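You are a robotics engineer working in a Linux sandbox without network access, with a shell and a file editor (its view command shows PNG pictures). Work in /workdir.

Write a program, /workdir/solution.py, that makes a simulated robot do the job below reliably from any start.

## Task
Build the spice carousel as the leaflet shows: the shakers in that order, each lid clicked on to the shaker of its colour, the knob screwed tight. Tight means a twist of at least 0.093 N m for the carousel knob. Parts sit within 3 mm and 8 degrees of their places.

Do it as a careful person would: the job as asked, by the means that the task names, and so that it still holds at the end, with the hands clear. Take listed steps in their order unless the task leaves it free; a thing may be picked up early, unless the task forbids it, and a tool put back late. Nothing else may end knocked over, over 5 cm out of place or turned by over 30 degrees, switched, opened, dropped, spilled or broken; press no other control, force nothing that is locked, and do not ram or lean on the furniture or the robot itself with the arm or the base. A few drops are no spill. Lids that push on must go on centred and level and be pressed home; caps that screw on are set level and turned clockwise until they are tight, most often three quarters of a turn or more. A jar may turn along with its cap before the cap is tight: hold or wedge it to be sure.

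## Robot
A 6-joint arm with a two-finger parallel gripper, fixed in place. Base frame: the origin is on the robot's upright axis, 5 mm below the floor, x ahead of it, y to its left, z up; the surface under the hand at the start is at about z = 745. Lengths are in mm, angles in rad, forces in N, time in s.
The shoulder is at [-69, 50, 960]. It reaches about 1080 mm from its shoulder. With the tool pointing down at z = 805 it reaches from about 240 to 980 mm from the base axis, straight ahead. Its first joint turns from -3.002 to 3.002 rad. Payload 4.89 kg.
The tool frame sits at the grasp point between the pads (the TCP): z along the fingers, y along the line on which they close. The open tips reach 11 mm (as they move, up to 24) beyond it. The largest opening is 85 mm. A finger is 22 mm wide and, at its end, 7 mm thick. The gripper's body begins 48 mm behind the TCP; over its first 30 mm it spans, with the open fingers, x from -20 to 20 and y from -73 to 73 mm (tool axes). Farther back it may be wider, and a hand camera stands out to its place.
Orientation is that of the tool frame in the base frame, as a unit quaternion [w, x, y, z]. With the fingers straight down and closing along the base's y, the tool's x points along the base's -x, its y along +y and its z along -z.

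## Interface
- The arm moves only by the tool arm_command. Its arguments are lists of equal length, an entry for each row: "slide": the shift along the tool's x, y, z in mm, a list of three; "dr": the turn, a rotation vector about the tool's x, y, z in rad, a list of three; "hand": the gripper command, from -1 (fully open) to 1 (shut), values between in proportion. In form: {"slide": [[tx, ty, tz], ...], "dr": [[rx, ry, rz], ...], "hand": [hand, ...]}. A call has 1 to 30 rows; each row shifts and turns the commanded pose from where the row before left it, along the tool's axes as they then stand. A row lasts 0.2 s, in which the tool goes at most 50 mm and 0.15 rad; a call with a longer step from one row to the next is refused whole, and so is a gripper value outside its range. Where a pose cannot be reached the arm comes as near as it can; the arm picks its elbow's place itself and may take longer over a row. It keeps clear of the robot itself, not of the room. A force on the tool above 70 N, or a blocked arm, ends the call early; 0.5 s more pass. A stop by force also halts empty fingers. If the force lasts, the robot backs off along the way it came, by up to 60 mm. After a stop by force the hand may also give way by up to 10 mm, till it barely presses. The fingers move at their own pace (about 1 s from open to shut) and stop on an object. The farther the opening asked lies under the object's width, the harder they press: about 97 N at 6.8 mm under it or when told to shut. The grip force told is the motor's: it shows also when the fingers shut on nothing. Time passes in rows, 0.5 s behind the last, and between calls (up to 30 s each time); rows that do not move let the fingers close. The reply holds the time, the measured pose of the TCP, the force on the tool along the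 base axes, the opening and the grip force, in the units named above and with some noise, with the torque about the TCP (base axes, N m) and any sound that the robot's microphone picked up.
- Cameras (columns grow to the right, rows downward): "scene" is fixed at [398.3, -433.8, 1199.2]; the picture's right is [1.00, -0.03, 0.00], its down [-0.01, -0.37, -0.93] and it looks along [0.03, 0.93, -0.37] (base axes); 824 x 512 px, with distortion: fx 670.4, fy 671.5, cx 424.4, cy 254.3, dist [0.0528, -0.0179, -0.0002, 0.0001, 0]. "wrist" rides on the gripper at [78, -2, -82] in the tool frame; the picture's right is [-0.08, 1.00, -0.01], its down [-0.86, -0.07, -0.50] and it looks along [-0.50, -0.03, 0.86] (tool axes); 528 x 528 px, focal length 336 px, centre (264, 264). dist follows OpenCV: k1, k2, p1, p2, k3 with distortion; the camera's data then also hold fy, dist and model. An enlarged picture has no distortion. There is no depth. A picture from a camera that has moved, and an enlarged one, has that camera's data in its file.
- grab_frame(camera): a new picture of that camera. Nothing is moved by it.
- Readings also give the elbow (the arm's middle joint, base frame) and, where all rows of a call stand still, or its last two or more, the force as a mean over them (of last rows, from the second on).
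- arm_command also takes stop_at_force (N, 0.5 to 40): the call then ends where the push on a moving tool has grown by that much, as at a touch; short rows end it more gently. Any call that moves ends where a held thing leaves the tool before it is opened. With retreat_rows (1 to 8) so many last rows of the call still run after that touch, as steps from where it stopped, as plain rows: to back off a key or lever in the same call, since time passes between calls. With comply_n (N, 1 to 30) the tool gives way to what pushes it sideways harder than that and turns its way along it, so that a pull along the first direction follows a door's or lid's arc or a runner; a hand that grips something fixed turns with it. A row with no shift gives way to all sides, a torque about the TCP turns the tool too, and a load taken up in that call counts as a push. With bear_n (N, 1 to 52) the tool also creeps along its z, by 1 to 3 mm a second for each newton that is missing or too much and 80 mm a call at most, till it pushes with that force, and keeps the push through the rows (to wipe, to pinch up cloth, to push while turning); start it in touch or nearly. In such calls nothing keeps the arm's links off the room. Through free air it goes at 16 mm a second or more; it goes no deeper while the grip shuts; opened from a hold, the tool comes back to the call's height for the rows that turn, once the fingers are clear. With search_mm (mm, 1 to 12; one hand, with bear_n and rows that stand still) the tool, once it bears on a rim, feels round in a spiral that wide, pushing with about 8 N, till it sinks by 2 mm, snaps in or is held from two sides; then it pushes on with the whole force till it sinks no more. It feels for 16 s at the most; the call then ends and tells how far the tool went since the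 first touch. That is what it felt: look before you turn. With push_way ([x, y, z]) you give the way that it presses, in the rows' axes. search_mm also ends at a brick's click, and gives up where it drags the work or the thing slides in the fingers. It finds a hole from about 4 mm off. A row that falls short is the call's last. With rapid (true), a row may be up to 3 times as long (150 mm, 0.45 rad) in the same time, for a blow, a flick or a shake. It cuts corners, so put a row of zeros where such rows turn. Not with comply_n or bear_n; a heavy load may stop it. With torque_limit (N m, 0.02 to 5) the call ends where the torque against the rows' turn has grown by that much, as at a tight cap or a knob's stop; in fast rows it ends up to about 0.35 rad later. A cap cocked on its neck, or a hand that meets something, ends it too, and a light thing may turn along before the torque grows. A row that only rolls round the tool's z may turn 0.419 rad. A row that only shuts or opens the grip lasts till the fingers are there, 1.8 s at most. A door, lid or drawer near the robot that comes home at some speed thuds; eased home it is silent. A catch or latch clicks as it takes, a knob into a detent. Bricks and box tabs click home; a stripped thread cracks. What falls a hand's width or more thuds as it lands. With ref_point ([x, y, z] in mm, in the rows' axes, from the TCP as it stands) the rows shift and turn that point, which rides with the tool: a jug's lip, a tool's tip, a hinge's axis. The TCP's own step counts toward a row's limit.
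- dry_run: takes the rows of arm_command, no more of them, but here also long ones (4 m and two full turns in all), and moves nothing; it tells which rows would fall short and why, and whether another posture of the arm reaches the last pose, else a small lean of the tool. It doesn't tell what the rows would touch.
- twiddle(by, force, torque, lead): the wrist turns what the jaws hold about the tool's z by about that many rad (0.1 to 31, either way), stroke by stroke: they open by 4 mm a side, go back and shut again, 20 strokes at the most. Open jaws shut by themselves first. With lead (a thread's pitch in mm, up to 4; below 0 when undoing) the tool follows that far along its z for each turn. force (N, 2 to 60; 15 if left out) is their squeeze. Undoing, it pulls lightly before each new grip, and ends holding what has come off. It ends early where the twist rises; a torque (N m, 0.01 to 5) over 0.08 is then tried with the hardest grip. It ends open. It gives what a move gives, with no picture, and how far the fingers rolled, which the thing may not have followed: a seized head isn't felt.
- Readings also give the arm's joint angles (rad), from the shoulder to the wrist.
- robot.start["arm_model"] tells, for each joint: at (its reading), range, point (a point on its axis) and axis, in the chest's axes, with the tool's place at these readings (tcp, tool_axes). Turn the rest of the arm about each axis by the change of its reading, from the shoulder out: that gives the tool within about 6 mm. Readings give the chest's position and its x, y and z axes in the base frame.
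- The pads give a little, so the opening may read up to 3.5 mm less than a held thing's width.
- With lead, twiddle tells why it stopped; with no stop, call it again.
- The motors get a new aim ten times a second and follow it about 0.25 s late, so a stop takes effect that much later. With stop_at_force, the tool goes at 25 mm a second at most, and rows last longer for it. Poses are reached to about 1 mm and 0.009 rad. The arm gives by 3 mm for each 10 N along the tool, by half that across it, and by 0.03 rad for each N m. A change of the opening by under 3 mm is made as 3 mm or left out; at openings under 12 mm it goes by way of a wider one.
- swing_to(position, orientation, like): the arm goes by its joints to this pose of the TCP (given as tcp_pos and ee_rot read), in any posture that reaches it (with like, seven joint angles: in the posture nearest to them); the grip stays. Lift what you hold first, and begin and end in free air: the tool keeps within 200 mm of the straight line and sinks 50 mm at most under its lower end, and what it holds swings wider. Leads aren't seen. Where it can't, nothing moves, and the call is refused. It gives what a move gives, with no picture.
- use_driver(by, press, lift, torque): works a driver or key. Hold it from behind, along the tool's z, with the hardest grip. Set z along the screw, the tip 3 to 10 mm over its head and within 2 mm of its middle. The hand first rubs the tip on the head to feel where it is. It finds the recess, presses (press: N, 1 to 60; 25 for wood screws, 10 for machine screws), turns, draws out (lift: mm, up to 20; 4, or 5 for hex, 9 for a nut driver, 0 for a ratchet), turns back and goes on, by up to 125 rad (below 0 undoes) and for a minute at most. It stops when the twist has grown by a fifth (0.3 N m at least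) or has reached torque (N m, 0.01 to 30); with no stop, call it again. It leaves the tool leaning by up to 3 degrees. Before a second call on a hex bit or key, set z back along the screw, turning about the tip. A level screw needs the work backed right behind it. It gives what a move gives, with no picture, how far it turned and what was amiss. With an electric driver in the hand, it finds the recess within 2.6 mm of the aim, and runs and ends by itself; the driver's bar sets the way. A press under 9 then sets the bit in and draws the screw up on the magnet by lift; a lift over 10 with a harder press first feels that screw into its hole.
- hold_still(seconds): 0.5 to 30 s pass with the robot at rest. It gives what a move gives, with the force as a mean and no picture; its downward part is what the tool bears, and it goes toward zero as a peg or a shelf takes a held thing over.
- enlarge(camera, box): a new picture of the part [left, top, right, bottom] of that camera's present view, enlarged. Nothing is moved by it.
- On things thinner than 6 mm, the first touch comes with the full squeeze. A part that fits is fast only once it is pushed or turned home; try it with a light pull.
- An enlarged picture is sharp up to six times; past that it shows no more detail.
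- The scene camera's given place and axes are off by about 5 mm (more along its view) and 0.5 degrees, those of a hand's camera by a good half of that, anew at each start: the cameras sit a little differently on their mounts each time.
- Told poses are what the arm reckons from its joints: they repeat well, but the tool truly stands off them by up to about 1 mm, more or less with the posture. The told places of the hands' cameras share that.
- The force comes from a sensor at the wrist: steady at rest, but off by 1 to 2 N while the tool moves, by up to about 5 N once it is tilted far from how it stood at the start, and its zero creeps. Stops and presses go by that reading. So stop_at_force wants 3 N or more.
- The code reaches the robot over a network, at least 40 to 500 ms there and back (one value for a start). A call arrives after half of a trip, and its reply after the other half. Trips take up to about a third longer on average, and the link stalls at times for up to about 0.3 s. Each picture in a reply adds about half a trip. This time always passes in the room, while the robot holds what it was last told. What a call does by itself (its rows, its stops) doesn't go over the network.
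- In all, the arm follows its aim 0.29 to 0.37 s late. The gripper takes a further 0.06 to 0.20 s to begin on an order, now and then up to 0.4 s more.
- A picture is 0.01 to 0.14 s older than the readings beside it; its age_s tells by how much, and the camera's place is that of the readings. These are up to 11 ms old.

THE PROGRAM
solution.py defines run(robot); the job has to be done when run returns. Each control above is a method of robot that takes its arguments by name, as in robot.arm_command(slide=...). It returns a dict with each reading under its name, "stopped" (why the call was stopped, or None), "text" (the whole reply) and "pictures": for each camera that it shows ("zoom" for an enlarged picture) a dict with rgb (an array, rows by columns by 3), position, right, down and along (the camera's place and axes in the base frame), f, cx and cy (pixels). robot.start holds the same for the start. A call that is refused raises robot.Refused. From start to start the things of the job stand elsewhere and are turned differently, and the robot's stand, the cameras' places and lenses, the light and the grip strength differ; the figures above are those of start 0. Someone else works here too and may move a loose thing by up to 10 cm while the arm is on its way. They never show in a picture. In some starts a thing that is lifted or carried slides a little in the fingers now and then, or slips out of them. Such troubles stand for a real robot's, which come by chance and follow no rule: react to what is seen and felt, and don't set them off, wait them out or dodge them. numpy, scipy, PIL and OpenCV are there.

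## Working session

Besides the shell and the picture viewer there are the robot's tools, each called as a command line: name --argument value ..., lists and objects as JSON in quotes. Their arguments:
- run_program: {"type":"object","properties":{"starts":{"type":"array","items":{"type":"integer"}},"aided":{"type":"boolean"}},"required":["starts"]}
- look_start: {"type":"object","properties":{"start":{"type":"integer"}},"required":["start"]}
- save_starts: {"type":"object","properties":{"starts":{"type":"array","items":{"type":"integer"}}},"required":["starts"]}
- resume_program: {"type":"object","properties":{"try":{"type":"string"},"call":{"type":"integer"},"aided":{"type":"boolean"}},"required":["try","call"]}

Start 0 reads:
clock: 0.0
tcp_pos: [83.1, 427.6, 1057.6]
ee_rot: [0.0, 0.001, 1.0, 0.001]
wrist_force: [0.0, 0.0, 0.0]
torque: [0.0, 0.0, 0.0]
gripper_width: 85.0
gripper_force: 0.0
joint angles: [1.199, -0.185, 0.0, 1.957, 1.773, 1.571, 1.199]
elbow: [25.1, -69.8, 1378.0]
chest position: [0.1, -0.1, 960.1]
chest axes: [[1.0, 0.0, 0.0], [0.0, 1.0, 0.0], [0.0, 0.0, 1.0]]
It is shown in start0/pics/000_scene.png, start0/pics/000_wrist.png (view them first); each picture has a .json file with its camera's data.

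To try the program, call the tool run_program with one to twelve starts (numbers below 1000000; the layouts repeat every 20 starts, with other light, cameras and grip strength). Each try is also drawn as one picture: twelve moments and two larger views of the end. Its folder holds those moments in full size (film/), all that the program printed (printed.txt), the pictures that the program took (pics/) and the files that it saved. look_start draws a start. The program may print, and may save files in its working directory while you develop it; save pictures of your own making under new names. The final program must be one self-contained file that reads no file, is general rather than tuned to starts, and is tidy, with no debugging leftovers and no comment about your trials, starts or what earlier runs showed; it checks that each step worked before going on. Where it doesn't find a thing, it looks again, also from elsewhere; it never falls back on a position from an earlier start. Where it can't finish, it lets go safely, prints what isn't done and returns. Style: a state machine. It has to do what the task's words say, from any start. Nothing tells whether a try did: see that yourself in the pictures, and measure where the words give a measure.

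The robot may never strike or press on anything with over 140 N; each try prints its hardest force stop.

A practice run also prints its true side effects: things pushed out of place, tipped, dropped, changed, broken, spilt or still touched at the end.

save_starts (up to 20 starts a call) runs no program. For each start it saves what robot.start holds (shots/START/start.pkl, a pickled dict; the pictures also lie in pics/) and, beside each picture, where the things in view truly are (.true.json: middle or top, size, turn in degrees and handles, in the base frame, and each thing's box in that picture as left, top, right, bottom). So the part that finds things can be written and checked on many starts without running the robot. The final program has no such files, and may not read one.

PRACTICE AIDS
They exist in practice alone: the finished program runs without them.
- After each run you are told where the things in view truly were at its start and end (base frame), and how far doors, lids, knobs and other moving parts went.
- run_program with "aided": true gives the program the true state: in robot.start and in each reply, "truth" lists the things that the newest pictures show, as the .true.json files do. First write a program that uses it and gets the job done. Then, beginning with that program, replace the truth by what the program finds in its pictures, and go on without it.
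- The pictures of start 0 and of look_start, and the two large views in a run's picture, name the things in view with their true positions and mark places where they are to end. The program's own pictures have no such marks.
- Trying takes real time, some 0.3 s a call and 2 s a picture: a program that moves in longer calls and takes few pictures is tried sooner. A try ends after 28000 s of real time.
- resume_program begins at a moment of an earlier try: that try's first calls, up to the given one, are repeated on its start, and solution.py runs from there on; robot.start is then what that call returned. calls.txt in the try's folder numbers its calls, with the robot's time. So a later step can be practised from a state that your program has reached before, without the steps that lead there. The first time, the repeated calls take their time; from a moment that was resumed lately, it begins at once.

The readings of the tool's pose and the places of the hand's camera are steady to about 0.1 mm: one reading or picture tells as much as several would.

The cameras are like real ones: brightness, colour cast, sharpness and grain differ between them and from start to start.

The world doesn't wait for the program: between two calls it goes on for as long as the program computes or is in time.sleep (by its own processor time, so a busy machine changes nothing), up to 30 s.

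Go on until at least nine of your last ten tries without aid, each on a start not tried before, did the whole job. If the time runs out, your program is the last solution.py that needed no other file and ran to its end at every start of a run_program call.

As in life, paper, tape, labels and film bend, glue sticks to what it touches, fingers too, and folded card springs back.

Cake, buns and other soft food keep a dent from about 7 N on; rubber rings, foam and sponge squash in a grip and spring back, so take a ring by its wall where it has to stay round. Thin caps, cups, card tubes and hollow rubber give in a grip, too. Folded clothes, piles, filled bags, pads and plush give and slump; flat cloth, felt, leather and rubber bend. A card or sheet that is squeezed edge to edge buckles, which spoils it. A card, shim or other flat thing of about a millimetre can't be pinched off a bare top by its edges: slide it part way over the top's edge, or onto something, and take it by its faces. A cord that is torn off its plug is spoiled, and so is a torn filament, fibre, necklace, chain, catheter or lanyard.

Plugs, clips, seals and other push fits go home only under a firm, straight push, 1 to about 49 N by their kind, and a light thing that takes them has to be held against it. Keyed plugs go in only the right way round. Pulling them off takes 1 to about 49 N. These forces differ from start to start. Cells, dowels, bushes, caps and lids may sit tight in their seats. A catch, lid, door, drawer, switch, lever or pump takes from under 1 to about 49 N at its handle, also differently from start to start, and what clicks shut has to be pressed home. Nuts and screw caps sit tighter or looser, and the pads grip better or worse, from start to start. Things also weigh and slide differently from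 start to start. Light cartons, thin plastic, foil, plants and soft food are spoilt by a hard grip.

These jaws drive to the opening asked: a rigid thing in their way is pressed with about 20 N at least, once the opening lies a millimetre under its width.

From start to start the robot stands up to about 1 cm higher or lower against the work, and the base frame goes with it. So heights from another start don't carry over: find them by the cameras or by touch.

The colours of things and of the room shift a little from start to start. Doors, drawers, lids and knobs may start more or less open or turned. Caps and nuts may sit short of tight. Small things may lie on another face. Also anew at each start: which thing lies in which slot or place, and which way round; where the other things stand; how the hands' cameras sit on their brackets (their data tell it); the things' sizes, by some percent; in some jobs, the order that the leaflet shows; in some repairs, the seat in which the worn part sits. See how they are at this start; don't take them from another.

```bash
cd /workdir && ls -laR . | head -50 && cat start0/pics/*.json; nproc; free -g; python3 -c "import cv2, scipy, numpy; print(cv2.__version__, scipy.__version__, numpy.__version__)"
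```

```text
.:
total 16
drwxr-xr-x  4 agent agent 4096 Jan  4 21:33 .
drwxr-xr-x 22 root  root  4096 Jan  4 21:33 ..
drwxr-xr-x  2 agent agent 4096 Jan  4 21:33 pics
drwxr-xr-x  3 agent agent 4096 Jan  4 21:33 start0

./pics:
total 8
drwxr-xr-x 2 agent agent 4096 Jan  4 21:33 .
drwxr-xr-x 4 agent agent 4096 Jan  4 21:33 ..

./start0:
total 12
drwxr-xr-x 3 agent agent 4096 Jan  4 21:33 .
drwxr-xr-x 4 agent agent 4096 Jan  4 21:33 ..
drwxr-xr-x 2 agent agent 4096 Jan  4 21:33 pics

./start0/pics:
total 1008
drwxr-xr-x 2 agent agent   4096 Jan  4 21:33 .
drwxr-xr-x 3 agent agent   4096 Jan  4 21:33 ..
-rw-r--r-- 1 agent agent    276 Jan  1  1970 000_scene.json
-rw-r--r-- 1 agent agent 606272 Jan  1  1970 000_scene.png
-rw-r--r-- 1 agent agent    193 Jan  1  1970 000_wrist.json
-rw-r--r-- 1 agent agent 403734 Jan  1  1970 000_wrist.png
{"position": [398.3, -433.8, 1199.2], "right": [0.9996, -0.0282, 0.0], "down": [-0.0104, -0.3704, -0.9288], "along": [0.0262, 0.9285, -0.3705], "f": 670.4, "cx": 424.4, "cy": 254.3, "fy": 671.5, "dist": [0.0528, -0.0179, -0.0002, 0.0001, 0], "model": "radial", "age_s": 0.096}{"position": [4.7, 425.5, 1139.7], "right": [0.079, 0.9968, 0.0148], "down": [0.8609, -0.0757, 0.5032], "along": [0.5027, -0.027, -0.8641], "f": 335.8, "cx": 264.0, "cy": 264.0, "age_s": 0.096}2
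               total        used        free      shared  buff/cache   available
Mem:               3           0           3           0           0           3
Swap:              0           0           0
4.12.0 1.16.1 2.3.5
```

View /workdir/start0/pics/000_scene.png

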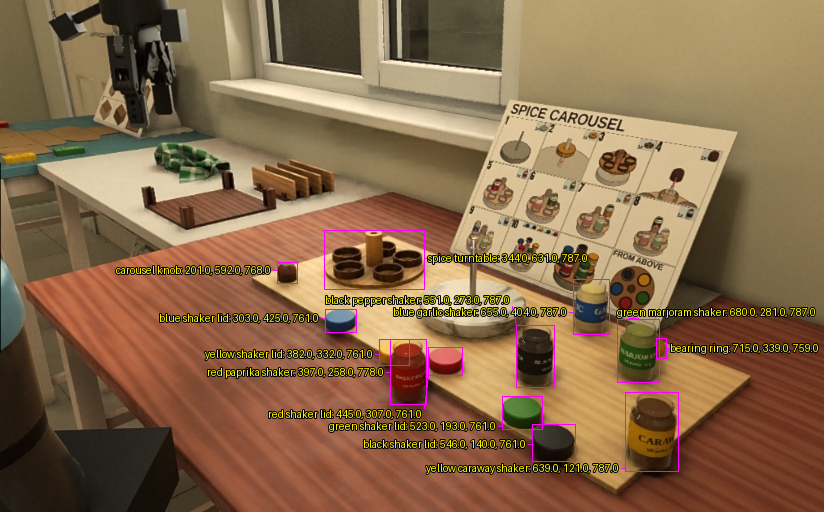

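View /workdir/start0/pics/000_wrist.png

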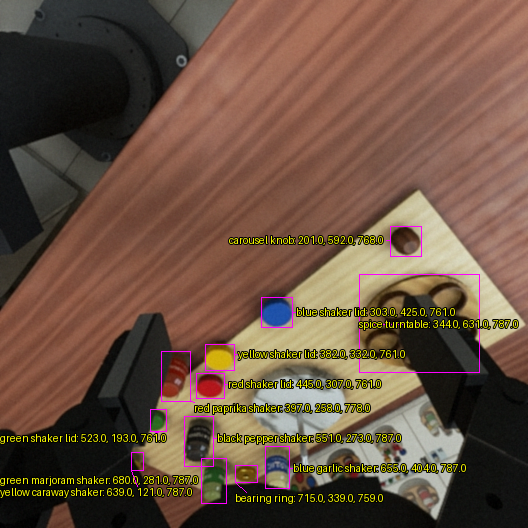

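save_starts --starts '[0,1,2,3,4,5,6,7,8,9,10,11,12,13,14,15,16,17,18,19]'

```text
shots/0: start.pkl, pics/000_scene.true.json, pics/000_wrist.true.json
shots/1: start.pkl, pics/000_scene.true.json, pics/000_wrist.true.json
shots/2: start.pkl, pics/000_scene.true.json, pics/000_wrist.true.json
shots/3: start.pkl, pics/000_scene.true.json, pics/000_wrist.true.json
shots/4: start.pkl, pics/000_scene.true.json, pics/000_wrist.true.json
shots/5: start.pkl, pics/000_scene.true.json, pics/000_wrist.true.json
shots/6: start.pkl, pics/000_scene.true.json, pics/000_wrist.true.json
shots/7: start.pkl, pics/000_scene.true.json, pics/000_wrist.true.json
shots/8: start.pkl, pics/000_scene.true.json, pics/000_wrist.true.json
shots/9: start.pkl, pics/000_scene.true.json, pics/000_wrist.true.json
shots/10: start.pkl, pics/000_scene.true.json, pics/000_wrist.true.json
shots/11: start.pkl, pics/000_scene.true.json, pics/000_wrist.true.json
shots/12: start.pkl, pics/000_scene.true.json, pics/000_wrist.true.json
shots/13: start.pkl, pics/000_scene.true.json, pics/000_wrist.true.json
shots/14: start.pkl, pics/000_scene.true.json, pics/000_wrist.true.json
shots/15: start.pkl, pics/000_scene.true.json, pics/000_wrist.true.json
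shots/16: start.pkl, pics/000_scene.true.json, pics/000_wrist.true.json
shots/17: start.pkl, pics/000_scene.true.json, pics/000_wrist.true.json
shots/18: start.pkl, pics/000_scene.true.json, pics/000_wrist.true.json
shots/19: start.pkl, pics/000_scene.true.json, pics/000_wrist.true.json
```

```bash
cd /workdir && ls -R shots/0; cat shots/0/pics/000_scene.true.json; echo; python3 -c "
import pickle
d=pickle.load(open('shots/0/start.pkl','rb'))
for k,v in d.items():
    if k!='pictures': print(k,v)
    else:
        for c,p in v.items(): print(c,{a:(b if a!='rgb' else b.shape) for a,b in p.items()})
"
```

```text
shots/0:
pics
start.pkl

shots/0/pics:
000_scene.json
000_scene.png
000_scene.true.json
000_wrist.json
000_wrist.png
000_wrist.true.json
{"time_s": 0.0, "things": [{"name": "bearing ring", "centre": [715.0, 339.0, 759.0], "size": [44.0, 44.0, 10.0], "yaw": 139.0, "tilt": 0, "foot_top_z": [754.0, 764.0], "box": [656, 338, 666, 358]}, {"name": "spice turntable", "centre": [344.0, 631.0, 787.0], "size": [171.0, 171.0, 66.0], "yaw": -119.0, "tilt": 0, "foot_top_z": [754.0, 819.0], "box": [324, 230, 424, 289]}, {"name": "red paprika shaker", "centre": [397.0, 258.0, 778.0], "size": [43.0, 43.0, 67.0], "yaw": 119.0, "tilt": 0, "foot_top_z": [745.0, 812.0], "box": [390, 339, 426, 404]}, {"name": "green marjoram shaker", "centre": [680.0, 281.0, 787.0], "size": [43.0, 43.0, 67.0], "yaw": 74.0, "tilt": 0, "foot_top_z": [754.0, 820.0], "box": [617, 319, 659, 382]}, {"name": "yellow caraway shaker", "centre": [639.0, 121.0, 787.0], "size": [43.0, 43.0, 67.0], "yaw": 107.0, "tilt": 0, "foot_top_z": [754.0, 820.0], "box": [625, 392, 678, 471]}, {"name": "black pepper shaker", "centre": [551.0, 273.0, 787.0], "size": [43.0, 43.0, 67.0], "yaw": 149.0, "tilt": 0, "foot_top_z":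 [754.0, 820.0], "box": [516, 325, 554, 387]}, {"name": "blue garlic shaker", "centre": [655.0, 404.0, 787.0], "size": [43.0, 43.0, 67.0], "yaw": -23.0, "tilt": 0, "foot_top_z": [754.0, 820.0], "box": [573, 279, 609, 334]}, {"name": "red shaker lid", "centre": [445.0, 307.0, 761.0], "size": [43.0, 43.0, 15.0], "yaw": -163.0, "tilt": 0, "foot_top_z": [754.0, 769.0], "box": [428, 347, 462, 375]}, {"name": "green shaker lid", "centre": [523.0, 193.0, 761.0], "size": [43.0, 43.0, 15.0], "yaw": -33.0, "tilt": 0, "foot_top_z": [754.0, 769.0], "box": [502, 396, 542, 429]}, {"name": "yellow shaker lid", "centre": [382.0, 332.0, 761.0], "size": [43.0, 43.0, 15.0], "yaw": -148.0, "tilt": 0, "foot_top_z": [754.0, 769.0], "box": [379, 339, 409, 365]}, {"name": "black shaker lid", "centre": [546.0, 140.0, 761.0], "size": [43.0, 43.0, 15.0], "yaw": -172.0, "tilt": 0, "foot_top_z": [754.0, 769.0], "box": [532, 424, 575, 461]}, {"name": "blue shaker lid", "centre": [303.0, 425.0, 761.0], "size": [43.0, 43.0, 15.0], "yaw": 25.0, "tilt": 0, "foot_top_z": [754.0, 769.0], "box": [325, 309, 356, 332]}, {"name": "carousel knob", "centre": [201.0, 592.0, 768.0], "size": [32.0, 32.0, 28.0], "yaw": -85.0, "tilt": 0, "foot_top_z": [754.0, 782.0], "box": [277, 262, 297, 283]}]}
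stopped None
text clock: 0.0
tcp_pos: [83.1, 427.6, 1057.6]
ee_rot: [0.0, 0.001, 1.0, 0.001]
wrist_force: [0.0, 0.0, 0.0]
torque: [0.0, 0.0, 0.0]
gripper_width: 85.0
gripper_force: 0.0
joint angles: [1.199, -0.185, 0.0, 1.957, 1.773, 1.571, 1.199]
elbow: [25.1, -69.8, 1378.0]
chest position: [0.1, -0.1, 960.1]
chest axes: [[1.0, 0.0, 0.0], [0.0, 1.0, 0.0], [0.0, 0.0, 1.0]]
clock 0.0
tcp_pos [83.1, 427.6, 1057.6]
ee_rot [0.0, 0.001, 1.0, 0.001]
wrist_force [0.0, 0.0, 0.0]
torque [0.0, 0.0, 0.0]
gripper_width 85.0
gripper_force 0.0
joint angles [1.199, -0.185, 0.0, 1.957, 1.773, 1.571, 1.199]
elbow [25.1, -69.8, 1378.0]
chest position [0.1, -0.1, 960.1]
chest axes [[1.0, 0.0, 0.0], [0.0, 1.0, 0.0], [0.0, 0.0, 1.0]]
scene {'position': array([ 398.3, -433.8, 1199.2]), 'right': array([ 0.9996, -0.0282,  0.    ]), 'down': array([-0.0104, -0.3704, -0.9288]), 'along': array([ 0.0262,  0.9285, -0.3705]), 'f': 670.4, 'cx': 424.4, 'cy': 254.3, 'fy': 671.5, 'dist': array([ 0.0528, -0.0179, -0.0002,  0.0001,  0.    ]), 'model': 'radial', 'age_s': 0.096, 'rgb': (512, 824, 3)}
wrist {'position': array([   4.7,  425.5, 1139.7]), 'right': array([0.079 , 0.9968, 0.0148]), 'down': array([ 0.8609, -0.0757,  0.5032]), 'along': array([ 0.5027, -0.027 , -0.8641]), 'f': 335.8, 'cx': 264.0, 'cy': 264.0, 'age_s': 0.096, 'rgb': (528, 528, 3)}
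arm_model {'at': [1.19852, -0.18431, 0.0, 1.95634, 1.77343, 1.57097, 1.19974], 'range': [[-2.96706, 2.96706], [-1.65806, 1.95477], [0.0, 0.0], [0.03491, 2.86234], [-1.15192, 4.76475], [-2.96706, 2.96706], [-3.05433, 3.05433]], 'point': [[60.0, 0.0, 0.0], [-68.5, 50.2, 0.0], [-68.5, 50.2, 0.0], [25.2, -70.0, 417.8], [164.9, 287.8, 339.5], [46.5, 334.0, 339.5], [83.0, 427.3, 239.6]], 'axis': [[0.0, 0.0, 1.0], [-0.9315, 0.3637, 0.0], [0.0, 0.0, 0.0], [-0.9315, 0.3637, 0.0], [0.9315, -0.3637, 0.0], [-0.3637, -0.9315, -0.0014], [0.0006, 0.0013, -1.0]], 'slides': [False, False, False, False, False, False, False], 'tcp': [83.1, 427.5, 97.6], 'tool_axes': [[-1.0, 0.0012, -0.0006], [0.0012, 1.0, 0.0013], [0.0006, 0.0013, -1.0]]}
```

```bash
cd /workdir && mkdir -p v && python3 -c "
from PIL import Image
for g in range(5):
    W=Image.new('RGB',(1648,1024))
    for i in range(4):
        W.paste(Image.open(f'shots/{g*4+i}/pics/000_scene.png'),((i%2)*824,(i//2)*512))
    W.save(f'v/scenes{g}.png')
"
```

```text
(no output)
```

View /workdir/v/scenes0.png

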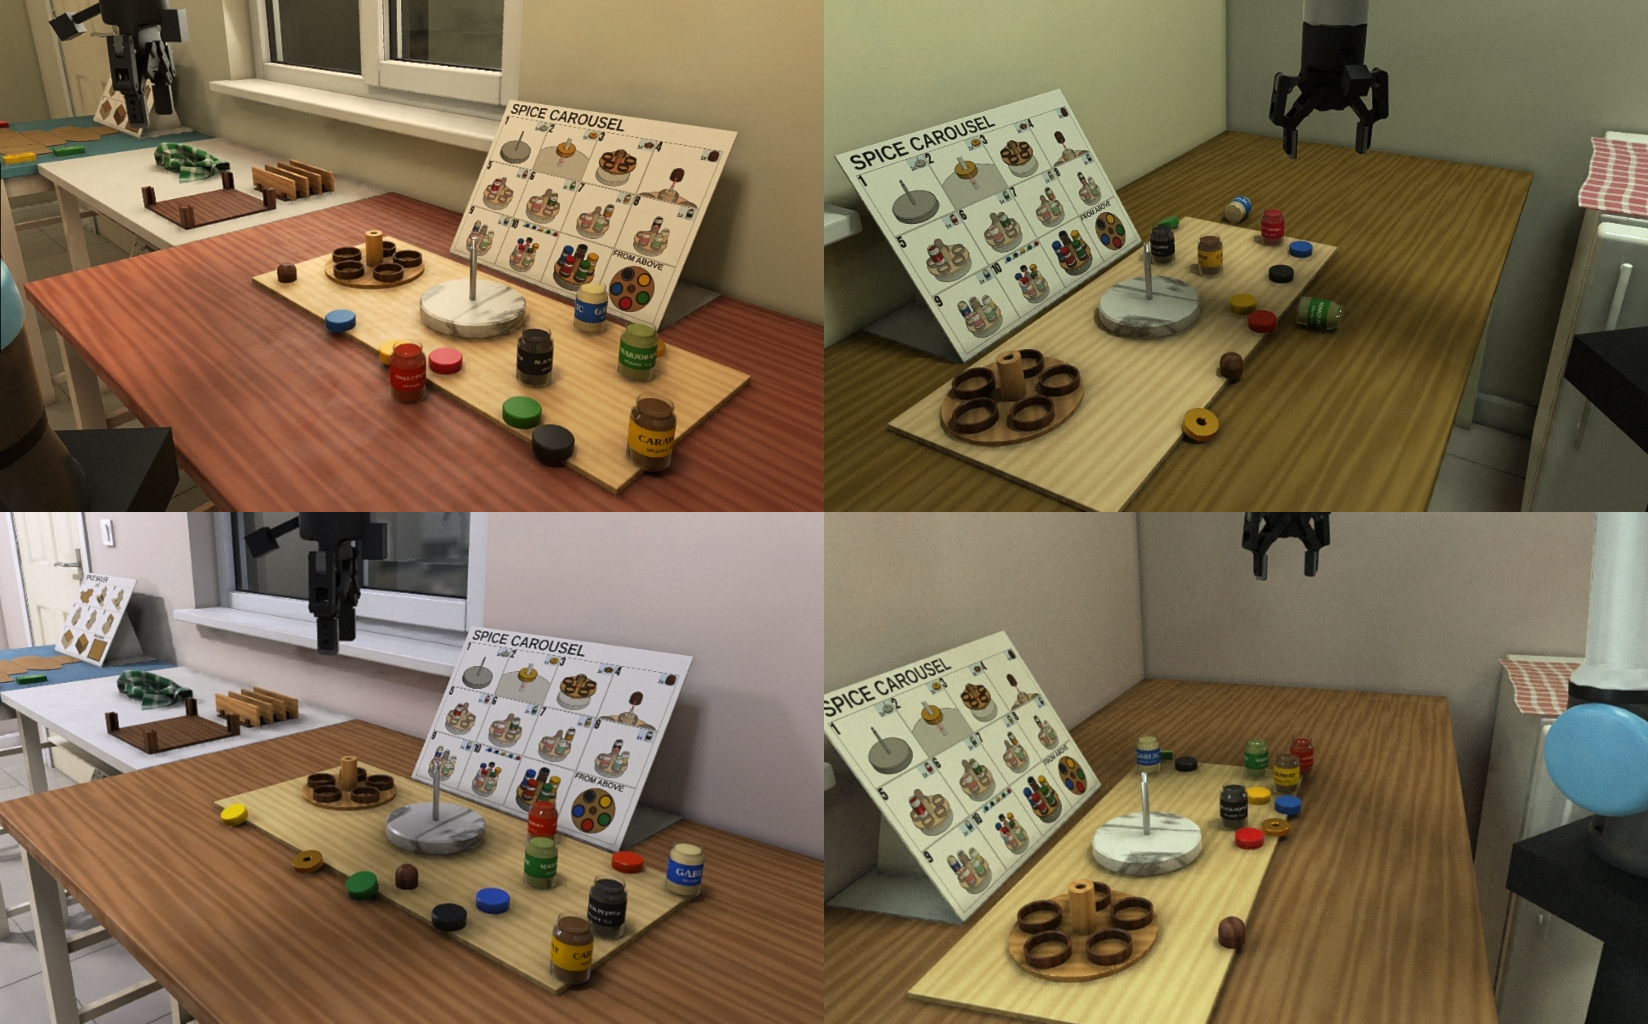

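View /workdir/v/scenes1.png

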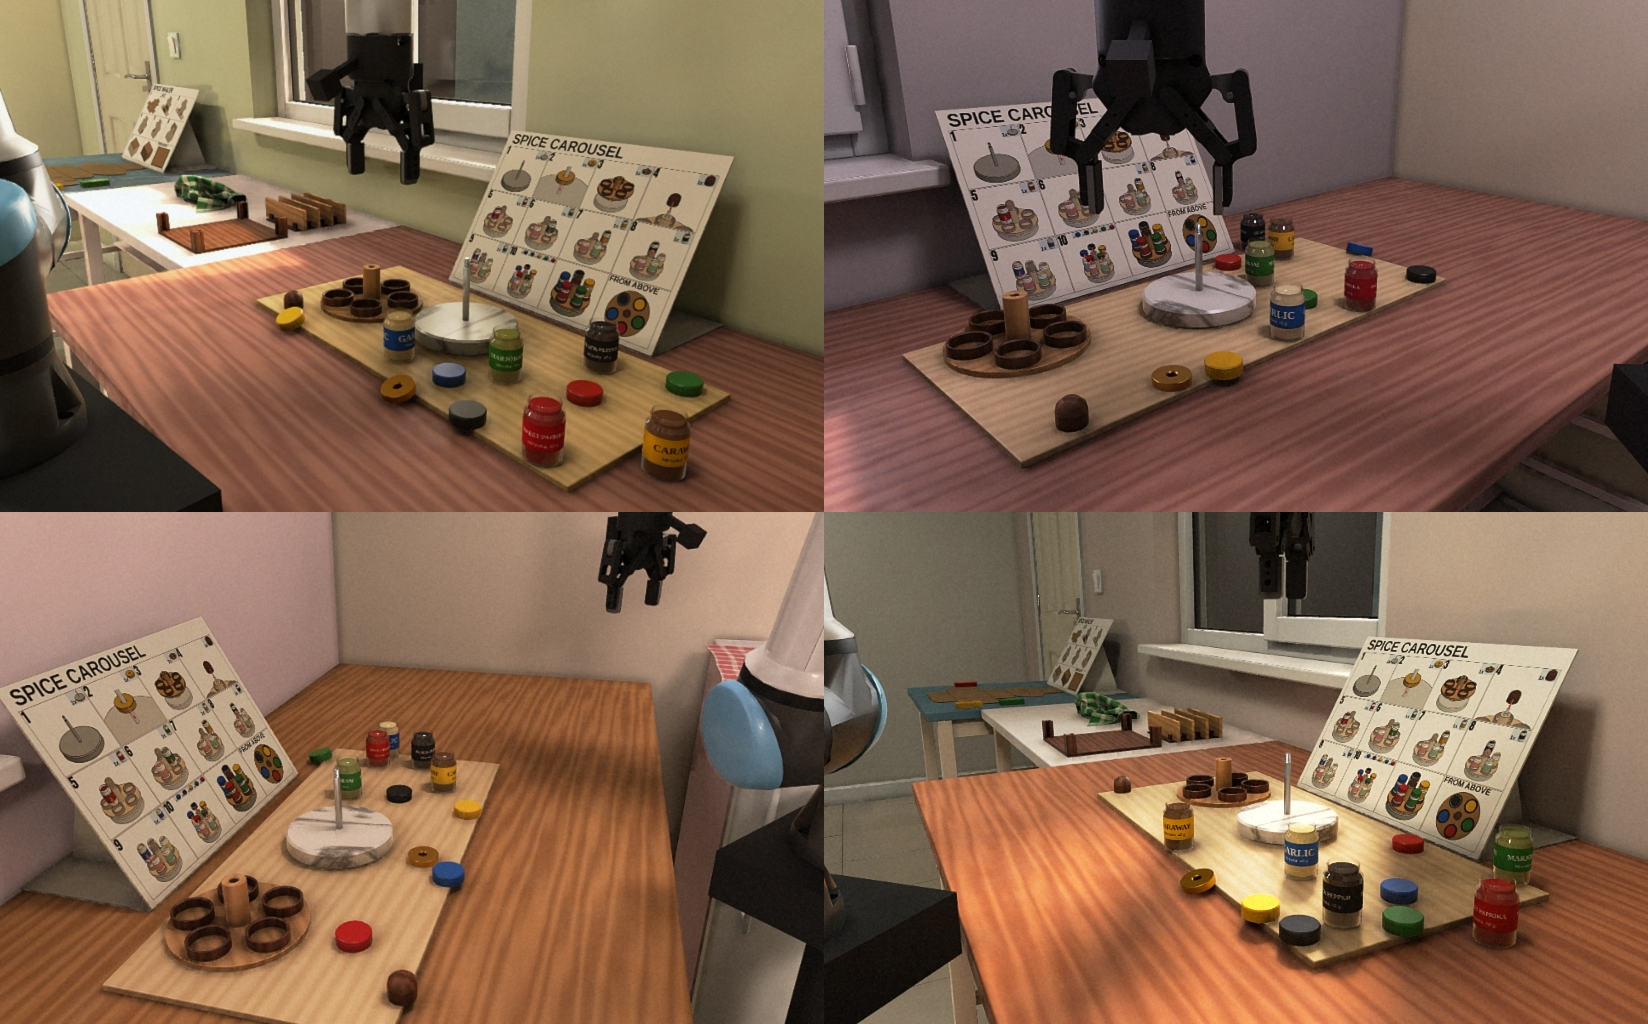

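```bash
cd /workdir && python3 -c "
import json,pickle
for s in range(20):
    d=pickle.load(open(f'shots/{s}/start.pkl','rb'))
    T={}
    for c in ('scene','wrist'):
        for t in json.load(open(f'shots/{s}/pics/000_{c}.true.json'))['things']: T[t['name']]=t
    print('==',s,d['tcp_pos'],d['ee_rot'],d['joint angles'],d['pictures']['scene']['position'],len(T))
    print('   ','; '.join(f\"{n.split()[0][:3]+n.split()[-1][:3]} {[int(x) for x in t['centre']]}\"+(f' TILT {t[\"tilt\"]}' if t['tilt'] else '') for n,t in T.items()))
    print('    sizes',{n.split()[-1]:t['size'] for n,t in T.items() if t['tilt']==0})
"
```

```text
== 0 [83.1, 427.6, 1057.6] [0.0, 0.001, 1.0, 0.001] [1.199, -0.185, 0.0, 1.957, 1.773, 1.571, 1.199] [ 398.3 -433.8 1199.2] 13
    bearin [715, 339, 759]; spitur [344, 631, 787]; redsha [397, 258, 778]; gresha [680, 281, 787]; yelsha [639, 121, 787]; blasha [551, 273, 787]; blusha [655, 404, 787]; redlid [445, 307, 761]; grelid [523, 193, 761]; yellid [382, 332, 761]; blalid [546, 140, 761]; blulid [303, 425, 761]; carkno [201, 592, 768]
    sizes {'ring': [44.0, 44.0, 10.0], 'turntable': [171.0, 171.0, 66.0], 'shaker': [43.0, 43.0, 67.0], 'lid': [43.0, 43.0, 15.0], 'knob': [32.0, 32.0, 28.0]}
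== 1 [331.7, 408.2, 1010.0] [0.0, -0.001, 1.0, 0.0] [0.707, 0.007, 0.0, 1.909, 1.916, 1.571, 0.705] [-470.3  700.4 1272.4] 15
    bearin [149, 606, 747] TILT 16; spitur [242, 818, 777]; redsha [610, 400, 777]; gresha [340, 399, 757] TILT 90; yelsha [523, 529, 777]; blasha [579, 601, 777]; blusha [753, 431, 757] TILT 90; redlid [342, 486, 753]; grelid [721, 576, 752] TILT 23; yellid [396, 502, 753]; blalid [477, 420, 753]; blulid [559, 362, 753]; carkno [242, 551, 759]; carfoo [412, 639, 803]; carboa [400, 624, 741]
    sizes {'turntable': [162.0, 162.0, 62.0], 'shaker': [41.0, 41.0, 63.0], 'lid': [41.0, 41.0, 14.0], 'knob': [30.0, 30.0, 26.0], 'foot': [147.0, 147.0, 114.0], 'board': [679.0, 313.0, 9.0]}
== 2 [421.9, 457.8, 1077.5] [0.0, 0.0, 1.0, 0.0] [0.67, 0.19, 0.0, 1.529, 1.719, 1.571, 0.67] [ 594.6 -319.4 1199.2] 15
    bearin [356, 538, 758] TILT 14; spitur [360, 803, 789]; redsha [674, 652, 789]; gresha [665, 525, 789]; yelsha [686, 333, 789]; blasha [733, 422, 789]; blusha [841, 533, 789]; redlid [783, 588, 765]; grelid [442, 476, 762] TILT 18; yellid [203, 672, 762] TILT 19; blalid [557, 412, 765]; blulid [606, 457, 765]; carkno [497, 495, 771]; carfoo [520, 654, 815]; carboa [507, 639, 753]
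    sizes {'turntable': [162.0, 162.0, 62.0], 'shaker': [40.0, 40.0, 63.0], 'lid': [41.0, 41.0, 14.0], 'knob': [30.0, 30.0, 26.0], 'foot': [147.0, 147.0, 114.0], 'board': [678.0, 315.0, 9.0]}
== 3 [590.8, 183.2, 1091.7] [-0.001, -0.001, 1.0, 0.0] [0.091, 0.133, 0.0, 1.559, 1.691, 1.571, 0.091] [-311.3  826.1 1214.1] 13
    bearin [440, 296, 745]; spitur [338, 630, 773]; redsha [603, 130, 773]; gresha [638, 202, 773]; yelsha [553, 197, 773]; blasha [488, 340, 773]; blusha [753, 358, 773]; redlid [426, 351, 748]; grelid [803, 308, 745] TILT 18; yellid [544, 260, 748]; blalid [730, 294, 748]; blulid [491, 238, 748]; carkno [241, 492, 754]
    sizes {'ring': [43.0, 43.0, 10.0], 'turntable': [167.0, 167.0, 64.0], 'shaker': [42.0, 42.0, 65.0], 'lid': [42.0, 42.0, 15.0], 'knob': [31.0, 31.0, 27.0]}
== 4 [480.8, -67.3, 1006.2] [0.001, -0.003, 1.0, 0.0] [-0.48, -0.154, 0.0, 2.066, 1.915, 1.571, -0.483] [ -80.9 -680.4 1148.5] 15
    bearin [461, -114, 743] TILT 16; spitur [639, 134, 773]; redsha [468, -322, 773]; gresha [585, -184, 773]; yelsha [548, -415, 765]; blasha [695, -255, 773]; blusha [530, -44, 773]; redlid [608, -286, 748]; grelid [717, -358, 748]; yellid [497, 161, 746] TILT 22; blalid [468, -221, 748]; blulid [526, -140, 748]; carkno [537, 209, 754]; carfoo [650, -60, 800]; carboa [631, -58, 736]
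    sizes {'turntable': [169.0, 169.0, 65.0], 'shaker': [42.0, 42.0, 66.0], 'lid': [43.0, 43.0, 15.0], 'knob': [31.0, 31.0, 27.0], 'foot': [153.0, 153.0, 119.0], 'board': [661.0, 306.0, 9.0]}
== 5 [29.3, 543.9, 991.9] [0.0, 0.0, 1.0, 0.0] [1.379, 0.152, 0.0, 1.801, 1.953, 1.571, 1.379] [-484.9  458.5 1113.6] 13
    bearin [209, 562, 747]; spitur [296, 759, 775]; redsha [435, 333, 775]; gresha [523, 470, 775]; yelsha [648, 436, 775]; blasha [714, 484, 767]; blusha [337, 434, 775]; redlid [594, 521, 749]; grelid [441, 411, 749]; yellid [237, 508, 749]; blalid [549, 227, 749]; blulid [678, 303, 747] TILT 18; carkno [122, 649, 756]
    sizes {'ring': [44.0, 44.0, 10.0], 'turntable': [171.0, 171.0, 65.0], 'shaker': [43.0, 43.0, 66.0], 'lid': [43.0, 43.0, 15.0], 'knob': [32.0, 32.0, 28.0]}
== 6 [467.5, -61.1, 1031.7] [0.001, 0.002, 1.0, 0.002] [-0.483, -0.211, 0.0, 2.046, 1.833, 1.566, -0.478] [-219.3  865.4 1238. ] 13
    bearin [425, 376, 753]; spitur [435, 633, 780]; redsha [733, 241, 780]; gresha [656, 349, 780]; yelsha [584, 214, 780]; blasha [679, 183, 780]; blusha [758, 202, 780]; redlid [331, 543, 756]; grelid [821, 306, 753] TILT 17; yellid [492, 241, 756]; blalid [599, 291, 756]; blulid [369, 379, 756]; carkno [229, 551, 762]
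    sizes {'ring': [41.0, 41.0, 9.0], 'turntable': [162.0, 162.0, 62.0], 'shaker': [41.0, 41.0, 63.0], 'lid': [41.0, 41.0, 14.0], 'knob': [30.0, 30.0, 26.0]}
== 7 [435.3, 313.1, 1083.8] [0.0, 0.0, 1.0, 0.0] [0.417, -0.042, 0.0, 1.763, 1.723, 1.571, 0.419] [ 629.6 -370.1 1075.2] 15
    bearin [329, 329, 751] TILT 15; spitur [225, 691, 781]; redsha [654, 313, 773]; gresha [673, 457, 782]; yelsha [259, 430, 782]; blasha [508, 285, 782]; blusha [437, 392, 782]; redlid [549, 521, 757]; grelid [568, 289, 757]; yellid [425, 270, 757]; blalid [476, 236, 757]; blulid [556, 362, 757]; carkno [52, 654, 763]; carfoo [377, 545, 807]; carboa [364, 530, 746]
    sizes {'turntable': [161.0, 161.0, 62.0], 'shaker': [40.0, 40.0, 63.0], 'lid': [41.0, 41.0, 14.0], 'knob': [30.0, 30.0, 26.0], 'foot': [146.0, 146.0, 113.0], 'board': [654.0, 317.0, 9.0]}
== 8 [409.4, 246.8, 1065.1] [0.001, 0.0, 1.0, 0.0] [0.297, -0.188, 0.0, 1.939, 1.752, 1.571, 0.297] [-419.9  442.  1249. ] 15
    bearin [326, 434, 748] TILT 24; spitur [353, 665, 776]; redsha [596, 336, 777]; gresha [390, 379, 777]; yelsha [843, 332, 777]; blasha [545, 251, 777]; blusha [628, 234, 777]; redlid [426, 329, 749] TILT 19; grelid [742, 221, 751]; yellid [202, 538, 747] TILT 15; blalid [803, 293, 751]; blulid [583, 168, 748] TILT 16; carkno [232, 612, 757]; carfoo [526, 478, 804]; carboa [513, 464, 739]
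    sizes {'turntable': [171.0, 171.0, 66.0], 'shaker': [43.0, 43.0, 67.0], 'lid': [43.0, 43.0, 15.0], 'knob': [32.0, 32.0, 28.0], 'foot': [155.0, 155.0, 120.0], 'board': [697.0, 300.0, 9.0]}
== 9 [335.6, 528.2, 1044.9] [0.0, 0.0, 1.0, 0.001] [0.864, 0.234, 0.0, 1.562, 1.796, 1.571, 0.864] [ 466.8 -346.4 1253.3] 16
    bearin [527, 536, 744]; spitur [248, 695, 771]; redsha [495, 362, 771]; gresha [261, 341, 751] TILT 90; yelsha [484, 493, 771]; blasha [651, 493, 771]; blusha [653, 328, 763]; redlid [142, 603, 746]; grelid [461, 254, 746]; yellid [519, 225, 746]; blalid [264, 488, 746]; blulid [351, 331, 744] TILT 19; carkno [80, 635, 752]; carfoo [372, 558, 797]; carboa [359, 543, 735]; spilea [533, 748, 863]
    sizes {'ring': [43.0, 43.0, 10.0], 'turntable': [166.0, 166.0, 64.0], 'shaker': [42.0, 42.0, 65.0], 'lid': [42.0, 42.0, 15.0], 'knob': [31.0, 31.0, 27.0], 'foot': [151.0, 151.0, 117.0], 'board': [666.0, 319.0, 8.0], 'leaflet': [420.0, 193.0, 265.0]}
== 10 [490.9, 320.4, 991.9] [-0.001, 0.0, 1.0, 0.0] [0.387, 0.134, 0.0, 1.822, 1.955, 1.569, 0.387] [-236.9  947.6 1242.7] 15
    bearin [306, 636, 742] TILT 17; spitur [447, 779, 772]; redsha [643, 453, 772]; gresha [795, 381, 772]; yelsha [853, 279, 764]; blasha [697, 270, 772]; blusha [640, 302, 772]; redlid [785, 227, 743] TILT 13; grelid [718, 195, 744] TILT 16; yellid [709, 343, 747]; blalid [542, 405, 747]; blulid [927, 348, 738]; carkno [374, 659, 753]; carboa [606, 548, 735]; carfoo [621, 561, 799]
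    sizes {'turntable': [168.0, 168.0, 65.0], 'shaker': [42.0, 42.0, 66.0], 'lid': [43.0, 43.0, 15.0], 'knob': [31.0, 31.0, 27.0], 'board': [679.0, 314.0, 8.0], 'foot': [153.0, 153.0, 118.0]}
== 11 [545.6, 71.6, 1089.7] [0.0, -0.001, 1.0, 0.0] [-0.131, -0.038, 0.0, 1.744, 1.705, 1.571, -0.131] [ 131.1 -748.9 1234.9] 16
    bearin [505, 70, 763]; spitur [652, 241, 790]; redsha [460, -233, 782]; gresha [538, -250, 790]; yelsha [650, -168, 790]; blasha [617, -309, 790]; blusha [541, -128, 790]; redlid [629, -253, 765]; grelid [696, -297, 765]; yellid [475, -70, 765] TILT 23; blalid [714, -206, 765]; blulid [561, -378, 763] TILT 19; carkno [503, 211, 772]; carfoo [645, -22, 816]; carboa [627, -23, 754]; spilea [898, -14, 883]
    sizes {'ring': [42.0, 42.0, 10.0], 'turntable': [164.0, 164.0, 63.0], 'shaker': [41.0, 41.0, 64.0], 'lid': [42.0, 42.0, 14.0], 'knob': [31.0, 31.0, 27.0], 'foot': [149.0, 149.0, 115.0], 'board': [692.0, 298.0, 8.0], 'leaflet': [420.0, 193.0, 265.0]}
== 12 [560.0, 24.3, 1043.7] [0.001, 0.0, 1.0, -0.001] [-0.222, 0.005, 0.0, 1.822, 1.831, 1.573, -0.222] [  15.4 -718.3 1085.2] 16
    bearin [553, -117, 744]; spitur [658, 305, 771]; redsha [546, -211, 771]; gresha [678, -96, 771]; yelsha [417, -172, 751] TILT 90; blasha [848, -287, 750] TILT 90; blusha [670, -340, 762]; redlid [488, 162, 746]; grelid [464, -209, 743] TILT 16; yellid [492, 321, 746]; blalid [738, -342, 737]; blulid [608, -325, 744] TILT 20; carkno [472, 36, 752]; carfoo [646, 15, 797]; carboa [626, 14, 735]; spilea [896, 23, 863]
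    sizes {'ring': [42.0, 42.0, 10.0], 'turntable': [165.0, 165.0, 63.0], 'shaker': [41.0, 41.0, 64.0], 'lid': [42.0, 42.0, 14.0], 'knob': [31.0, 31.0, 27.0], 'foot': [150.0, 150.0, 116.0], 'board': [662.0, 312.0, 9.0], 'leaflet': [420.0, 193.0, 265.0]}
== 13 [557.8, 54.3, 1028.9] [0.0, 0.0, 1.0, 0.0] [-0.162, 0.017, 0.0, 1.848, 1.866, 1.571, -0.164] [-674.9  956.5 1388. ] 13
    bearin [236, 532, 756] TILT 13; spitur [323, 719, 787]; redsha [574, 214, 767] TILT 90; gresha [784, 471, 788]; yelsha [507, 346, 788]; blasha [766, 403, 788]; blusha [914, 457, 767] TILT 90; redlid [697, 412, 762]; grelid [531, 417, 762]; yellid [417, 411, 762]; blalid [576, 381, 762]; blulid [580, 482, 762]; carkno [369, 473, 768]
    sizes {'turntable': [170.0, 170.0, 65.0], 'shaker': [42.0, 42.0, 66.0], 'lid': [43.0, 43.0, 15.0], 'knob': [32.0, 32.0, 28.0]}
== 14 [444.9, -330.3, 1015.4] [0.0, 0.0, 1.0, 0.0] [-0.976, 0.044, 0.0, 1.857, 1.901, 1.571, -0.977] [ 213.4 1048.5 1421.9] 13
    bearin [671, 262, 757] TILT 15; spitur [875, 263, 788]; redsha [896, -209, 788]; gresha [931, -111, 788]; yelsha [830, -189, 788]; blasha [942, -277, 788]; blusha [599, -178, 767] TILT 90; redlid [749, -268, 763]; grelid [697, -108, 763]; yellid [663, -67, 763]; blalid [684, 18, 763]; blulid [761, -189, 763]; carkno [776, 140, 770]
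    sizes {'turntable': [164.0, 164.0, 63.0], 'shaker': [41.0, 41.0, 64.0], 'lid': [42.0, 42.0, 14.0], 'knob': [31.0, 31.0, 27.0]}
== 15 [320.5, -399.0, 1039.3] [0.0, 0.0, 1.0, 0.0] [-1.278, -0.049, 0.0, 1.887, 1.838, 1.571, -1.278] [ 391.9 1228.  1187.5] 13
    bearin [496, 181, 755] TILT 13; spitur [747, 315, 785]; redsha [474, -275, 785]; gresha [641, -278, 785]; yelsha [498, -132, 785]; blasha [668, -117, 785]; blusha [783, -295, 785]; redlid [560, -209, 761]; grelid [482, -28, 758] TILT 16; yellid [566, -265, 761]; blalid [522, 94, 761]; blulid [569, -80, 761]; carkno [530, 231, 767]
    sizes {'turntable': [163.0, 163.0, 62.0], 'shaker': [41.0, 41.0, 63.0], 'lid': [41.0, 41.0, 14.0], 'knob': [30.0, 30.0, 26.0]}
== 16 [313.9, 489.4, 1095.4] [0.0, -0.001, 1.0, -0.001] [0.846, 0.108, 0.0, 1.578, 1.686, 1.573, 0.846] [ 475.1 -510.2 1217.1] 15
    bearin [673, 303, 748]; spitur [409, 697, 776]; redsha [722, 398, 776]; gresha [562, 207, 776]; yelsha [668, 484, 776]; blasha [567, 121, 756] TILT 90; blusha [847, 187, 755] TILT 90; redlid [625, 342, 751]; grelid [479, 365, 751]; yellid [584, 261, 751]; blalid [698, 242, 751]; blulid [823, 357, 751]; carkno [291, 576, 757]; carfoo [557, 464, 803]; carboa [543, 452, 739]
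    sizes {'ring': [43.0, 43.0, 10.0], 'turntable': [169.0, 169.0, 65.0], 'shaker': [42.0, 42.0, 66.0], 'lid': [43.0, 43.0, 15.0], 'knob': [31.0, 31.0, 27.0], 'foot': [153.0, 153.0, 119.0], 'board': [664.0, 306.0, 9.0]}
== 17 [-16.1, 431.4, 1045.1] [0.0, 0.0, 1.0, 0.0] [1.433, -0.15, 0.0, 1.962, 1.81, 1.571, 1.433] [-513.5  744.5 1232.7] 13
    bearin [193, 505, 748]; spitur [186, 757, 783]; redsha [442, 406, 784]; gresha [551, 294, 784]; yelsha [529, 554, 784]; blasha [704, 403, 775]; blusha [750, 542, 763] TILT 90; redlid [472, 462, 759]; grelid [489, 274, 756] TILT 17; yellid [339, 455, 759]; blalid [422, 340, 758] TILT 24; blulid [631, 365, 757] TILT 22; carkno [100, 590, 756]
    sizes {'ring': [41.0, 41.0, 9.0], 'turntable': [162.0, 162.0, 62.0], 'shaker': [41.0, 41.0, 63.0], 'lid': [41.0, 41.0, 14.0], 'knob': [30.0, 30.0, 26.0]}
== 18 [242.8, 380.9, 1049.1] [0.0, -0.001, 1.0, 0.0] [0.801, -0.194, 0.0, 1.986, 1.791, 1.571, 0.799] [-556.4  465.1 1109.7] 15
    bearin [688, 316, 757]; spitur [274, 733, 783]; redsha [376, 333, 775]; gresha [618, 182, 775]; yelsha [525, 406, 784]; blasha [809, 408, 775]; blusha [508, 210, 779] TILT 14; redlid [252, 478, 759]; grelid [646, 430, 759]; yellid [426, 387, 759]; blalid [443, 294, 758] TILT 23; blulid [318, 424, 759]; carkno [290, 572, 765]; carfoo [449, 522, 809]; carboa [437, 508, 748]
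    sizes {'ring': [41.0, 41.0, 9.0], 'turntable': [162.0, 162.0, 62.0], 'shaker': [41.0, 41.0, 63.0], 'lid': [41.0, 41.0, 14.0], 'knob': [30.0, 30.0, 26.0], 'foot': [147.0, 147.0, 114.0], 'board': [663.0, 301.0, 9.0]}
== 19 [597.6, 143.0, 1062.9] [0.0, 0.001, 1.0, 0.0] [0.017, 0.131, 0.0, 1.637, 1.766, 1.571, 0.017] [  59.4 -837.  1086.9] 16
    bearin [491, -37, 755]; spitur [647, 229, 782]; redsha [568, -298, 783]; gresha [534, -217, 783]; yelsha [749, -329, 783]; blasha [527, -125, 783]; blusha [715, -220, 783]; redlid [479, -263, 757]; grelid [742, -380, 757]; yellid [473, 241, 757]; blalid [456, 32, 755] TILT 17; blulid [505, -399, 749]; carkno [492, 136, 764]; carfoo [642, -39, 809]; carboa [622, -39, 746]; spilea [898, -41, 874]
    sizes {'ring': [43.0, 43.0, 10.0], 'turntable': [167.0, 167.0, 64.0], 'shaker': [42.0, 42.0, 65.0], 'lid': [42.0, 42.0, 15.0], 'knob': [31.0, 31.0, 27.0], 'foot': [151.0, 151.0, 117.0], 'board': [683.0, 315.0, 8.0], 'leaflet': [420.0, 193.0, 265.0]}
```

```bash
cd /workdir && cat > solution.py <<'EOF'
import numpy as np
from PIL import Image
def run(robot):
    print([m for m in dir(robot) if not m.startswith('_')])
    for i,box in enumerate([[110,95,310,210],[230,85,410,200],[130,180,310,310],[260,170,430,290],[110,280,280,380],[300,210,470,340],[210,340,440,440],[430,240,570,345]]):
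        r=robot.enlarge(camera='scene',box=box)
        p=r['pictures']['zoom']
        print({k:(v if k!='rgb' else v.shape) for k,v in p.items()})
        Image.fromarray(p['rgb']).save(f'z{i}.png')
    print(r['text'])
    print(r.keys())
    print(r.get('truth'))
EOF
```

```text
(no output)
```

run_program --starts '[5]' --aided true

```text
start 5: the program ran to its end; ended at 5 s after 8 calls; force stops 0; side effects: none; picture: runs/002_start5/film.png
truly, at the start (base frame, mm): bearing ring middle [209.0, 562.0, 747.0], turned -52.0 degrees; spice turntable middle [296.0, 759.0, 775.0], turned 144.0 degrees; red paprika shaker middle [435.0, 333.0, 775.0], turned 100.0 degrees; green marjoram shaker middle [523.0, 470.0, 775.0], turned -71.0 degrees; yellow caraway shaker middle [648.0, 436.0, 775.0], turned 100.0 degrees; black pepper shaker middle [714.0, 484.0, 767.0], turned 80.0 degrees; blue garlic shaker middle [337.0, 434.0, 775.0], turned -47.0 degrees; red shaker lid middle [594.0, 521.0, 749.0], turned 38.0 degrees; green shaker lid middle [441.0, 411.0, 749.0], turned 92.0 degrees; yellow shaker lid middle [237.0, 508.0, 749.0], turned -17.0 degrees; black shaker lid middle [549.0, 227.0, 749.0], turned -3.0 degrees; blue shaker lid middle [678.0, 303.0, 747.0], turned 162.0 degrees; carousel knob middle [122.0, 649.0, 756.0], turned -23.0 degrees
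truly, at the end (base frame, mm): bearing ring middle [209.0, 562.0, 747.0], turned -52.0 degrees; spice turntable middle [296.0, 759.0, 775.0], turned 144.0 degrees; red paprika shaker middle [435.0, 333.0, 775.0], turned 100.0 degrees; green marjoram shaker middle [523.0, 470.0, 775.0], turned -71.0 degrees; yellow caraway shaker middle [648.0, 436.0, 775.0], turned 100.0 degrees; black pepper shaker middle [714.0, 484.0, 767.0], turned 80.0 degrees; blue garlic shaker middle [337.0, 434.0, 775.0], turned -47.0 degrees; red shaker lid middle [594.0, 521.0, 749.0], turned 38.0 degrees; green shaker lid middle [441.0, 411.0, 749.0], turned 92.0 degrees; yellow shaker lid middle [237.0, 508.0, 749.0], turned -17.0 degrees; black shaker lid middle [549.0, 227.0, 749.0], turned -3.0 degrees; blue shaker lid middle [678.0, 303.0, 747.0], turned 162.0 degrees; carousel knob middle [122.0, 649.0, 756.0], turned -23.0 degrees
.0534, -0.9986,  0.    ]), 'down': array([-0.2935, -0.0157, -0.9558]), 'along': array([ 0.9545,  0.051 , -0.2939]), 'f': 2583.8, 'cx': 700.1, 'cy': -280.0, 'age_s': 0.06, 'rgb': (511, 824, 3)}
{'position': array([-484.9,  458.5, 1113.6]), 'right': array([ 0.0534, -0.9986,  0.    ]), 'down': array([-0.2935, -0.0157, -0.9558]), 'along': array([ 0.9545,  0.051 , -0.2939]), 'f': 3495.1, 'cx': -46.2, 'cy': 2.8, 'age_s': 0.098, 'rgb': (511, 824, 3)}
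4.87 times; it has an f, cx and cy of its own
dict_keys(['stopped', 'text', '4.87 times; it has an f, cx and cy of its own', 'truth', 'pictures'])
[{'name': 'bearing ring', 'centre': [209.0, 562.0, 747.0], 'size': [44.0, 44.0, 10.0], 'yaw': -52.0, 'tilt': 0, 'foot_top_z': [742.0, 752.0]}, {'name': 'spice turntable', 'centre': [296.0, 759.0, 775.0], 'size': [171.0, 171.0, 65.0], 'yaw': 144.0, 'tilt': 0, 'foot_top_z': [742.0, 807.0]}, {'name': 'red paprika shaker', 'centre': [435.0, 333.0, 775.0], 'size': [43.0, 43.0, 66.0], 'yaw': 100.0, 'tilt': 0, 'foot_top_z': [742.0, 808.0]}, {'name': 'green marjoram shaker', 'centre': [523.0, 470.0, 775.0], 'size': [43.0, 43.0, 66.0], 'yaw': -71.0, 'tilt': 0, 'foot_top_z': [742.0, 808.0]}, {'name': 'yellow caraway shaker', 'centre': [648.0, 436.0, 775.0], 'size': [43.0, 43.0, 66.0], 'yaw': 100.0, 'tilt': 0, 'foot_top_z': [742.0, 808.0]}, {'name': 'black pepper shaker', 'centre': [714.0, 484.0, 767.0], 'size': [43.0, 43.0, 66.0], 'yaw': 80.0, 'tilt': 0, 'foot_top_z': [733.0, 800.0]}, {'name': 'blue garlic shaker', 'centre': [337.0, 434.0, 775.0], 'size': [43.0, 43.0, 66.0], 'yaw': -47.0, 'tilt': 0, 'foot_top_z': [742.0, 808.0]}, {'name': 'red shaker lid', 'centre': [594.0, 521.0, 749.0], 'size': [43.0, 43.0, 15.0], 'yaw': 38.0, 'tilt': 0, 'foot_top_z': [742.0, 757.0]}, {'name': 'green shaker lid', 'centre': [441.0, 411.0, 749.0], 'size': [43.0, 43.0, 15.0], 'yaw': 92.0, 'tilt': 0, 'foot_top_z': [742.0, 757.0]}, {'name': 'yellow shaker lid', 'centre': [237.0, 508.0, 749.0], 'size': [43.0, 43.0, 15.0], 'yaw': -17.0, 'tilt': 0, 'foot_top_z': [742.0, 757.0]}, {'name': 'black shaker lid', 'centre': [549.0, 227.0, 749.0], 'size': [43.0, 43.0, 15.0], 'yaw': -3.0, 'tilt': 0, 'foot_top_z': [742.0, 757.0]}, {'name': 'blue shaker lid', 'centre':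 [678.0, 303.0, 747.0], 'size': [43.0, 43.0, 15.0], 'yaw': 162.0, 'tilt': 18, 'foot_top_z': [731.0, 763.0]}, {'name': 'carousel knob', 'centre': [122.0, 649.0, 756.0], 'size': [32.0, 32.0, 28.0], 'yaw': -23.0, 'tilt': 0, 'foot_top_z': [742.0, 770.0]}]
```

```bash
cd /workdir && ls -R runs/002_start5 | head -60; cat runs/002_start5/printed.txt | head -1; python3 -c "
from PIL import Image
W=Image.new('RGB',(1648,1024))
for i,k in enumerate([0,2,4,6]):
    W.paste(Image.open(f'runs/002_start5/z{k}.png'),((i%2)*824,(i//2)*512))
W.save('v/a.png')
"
```

```text
runs/002_start5:
calls.txt
film
film.png
pics
printed.txt
solution.py
z0.png
z1.png
z2.png
z3.png
z4.png
z5.png
z6.png
z7.png

runs/002_start5/film:
00_0s.png
01_0s.png
02_0s.png
03_0s.png
04_0s.png
05_0s.png
06_5s.png
07_5s.png
08_5s.png
09_5s.png
10_5s.png
11_5s.png

runs/002_start5/pics:
000_scene.json
000_scene.png
000_wrist.json
000_wrist.png
001_zoom.json
001_zoom.png
002_zoom.json
002_zoom.png
003_zoom.json
003_zoom.png
004_zoom.json
004_zoom.png
005_zoom.json
005_zoom.png
006_zoom.json
006_zoom.png
007_zoom.json
007_zoom.png
008_zoom.json
008_zoom.png
['Refused', 'start']
```

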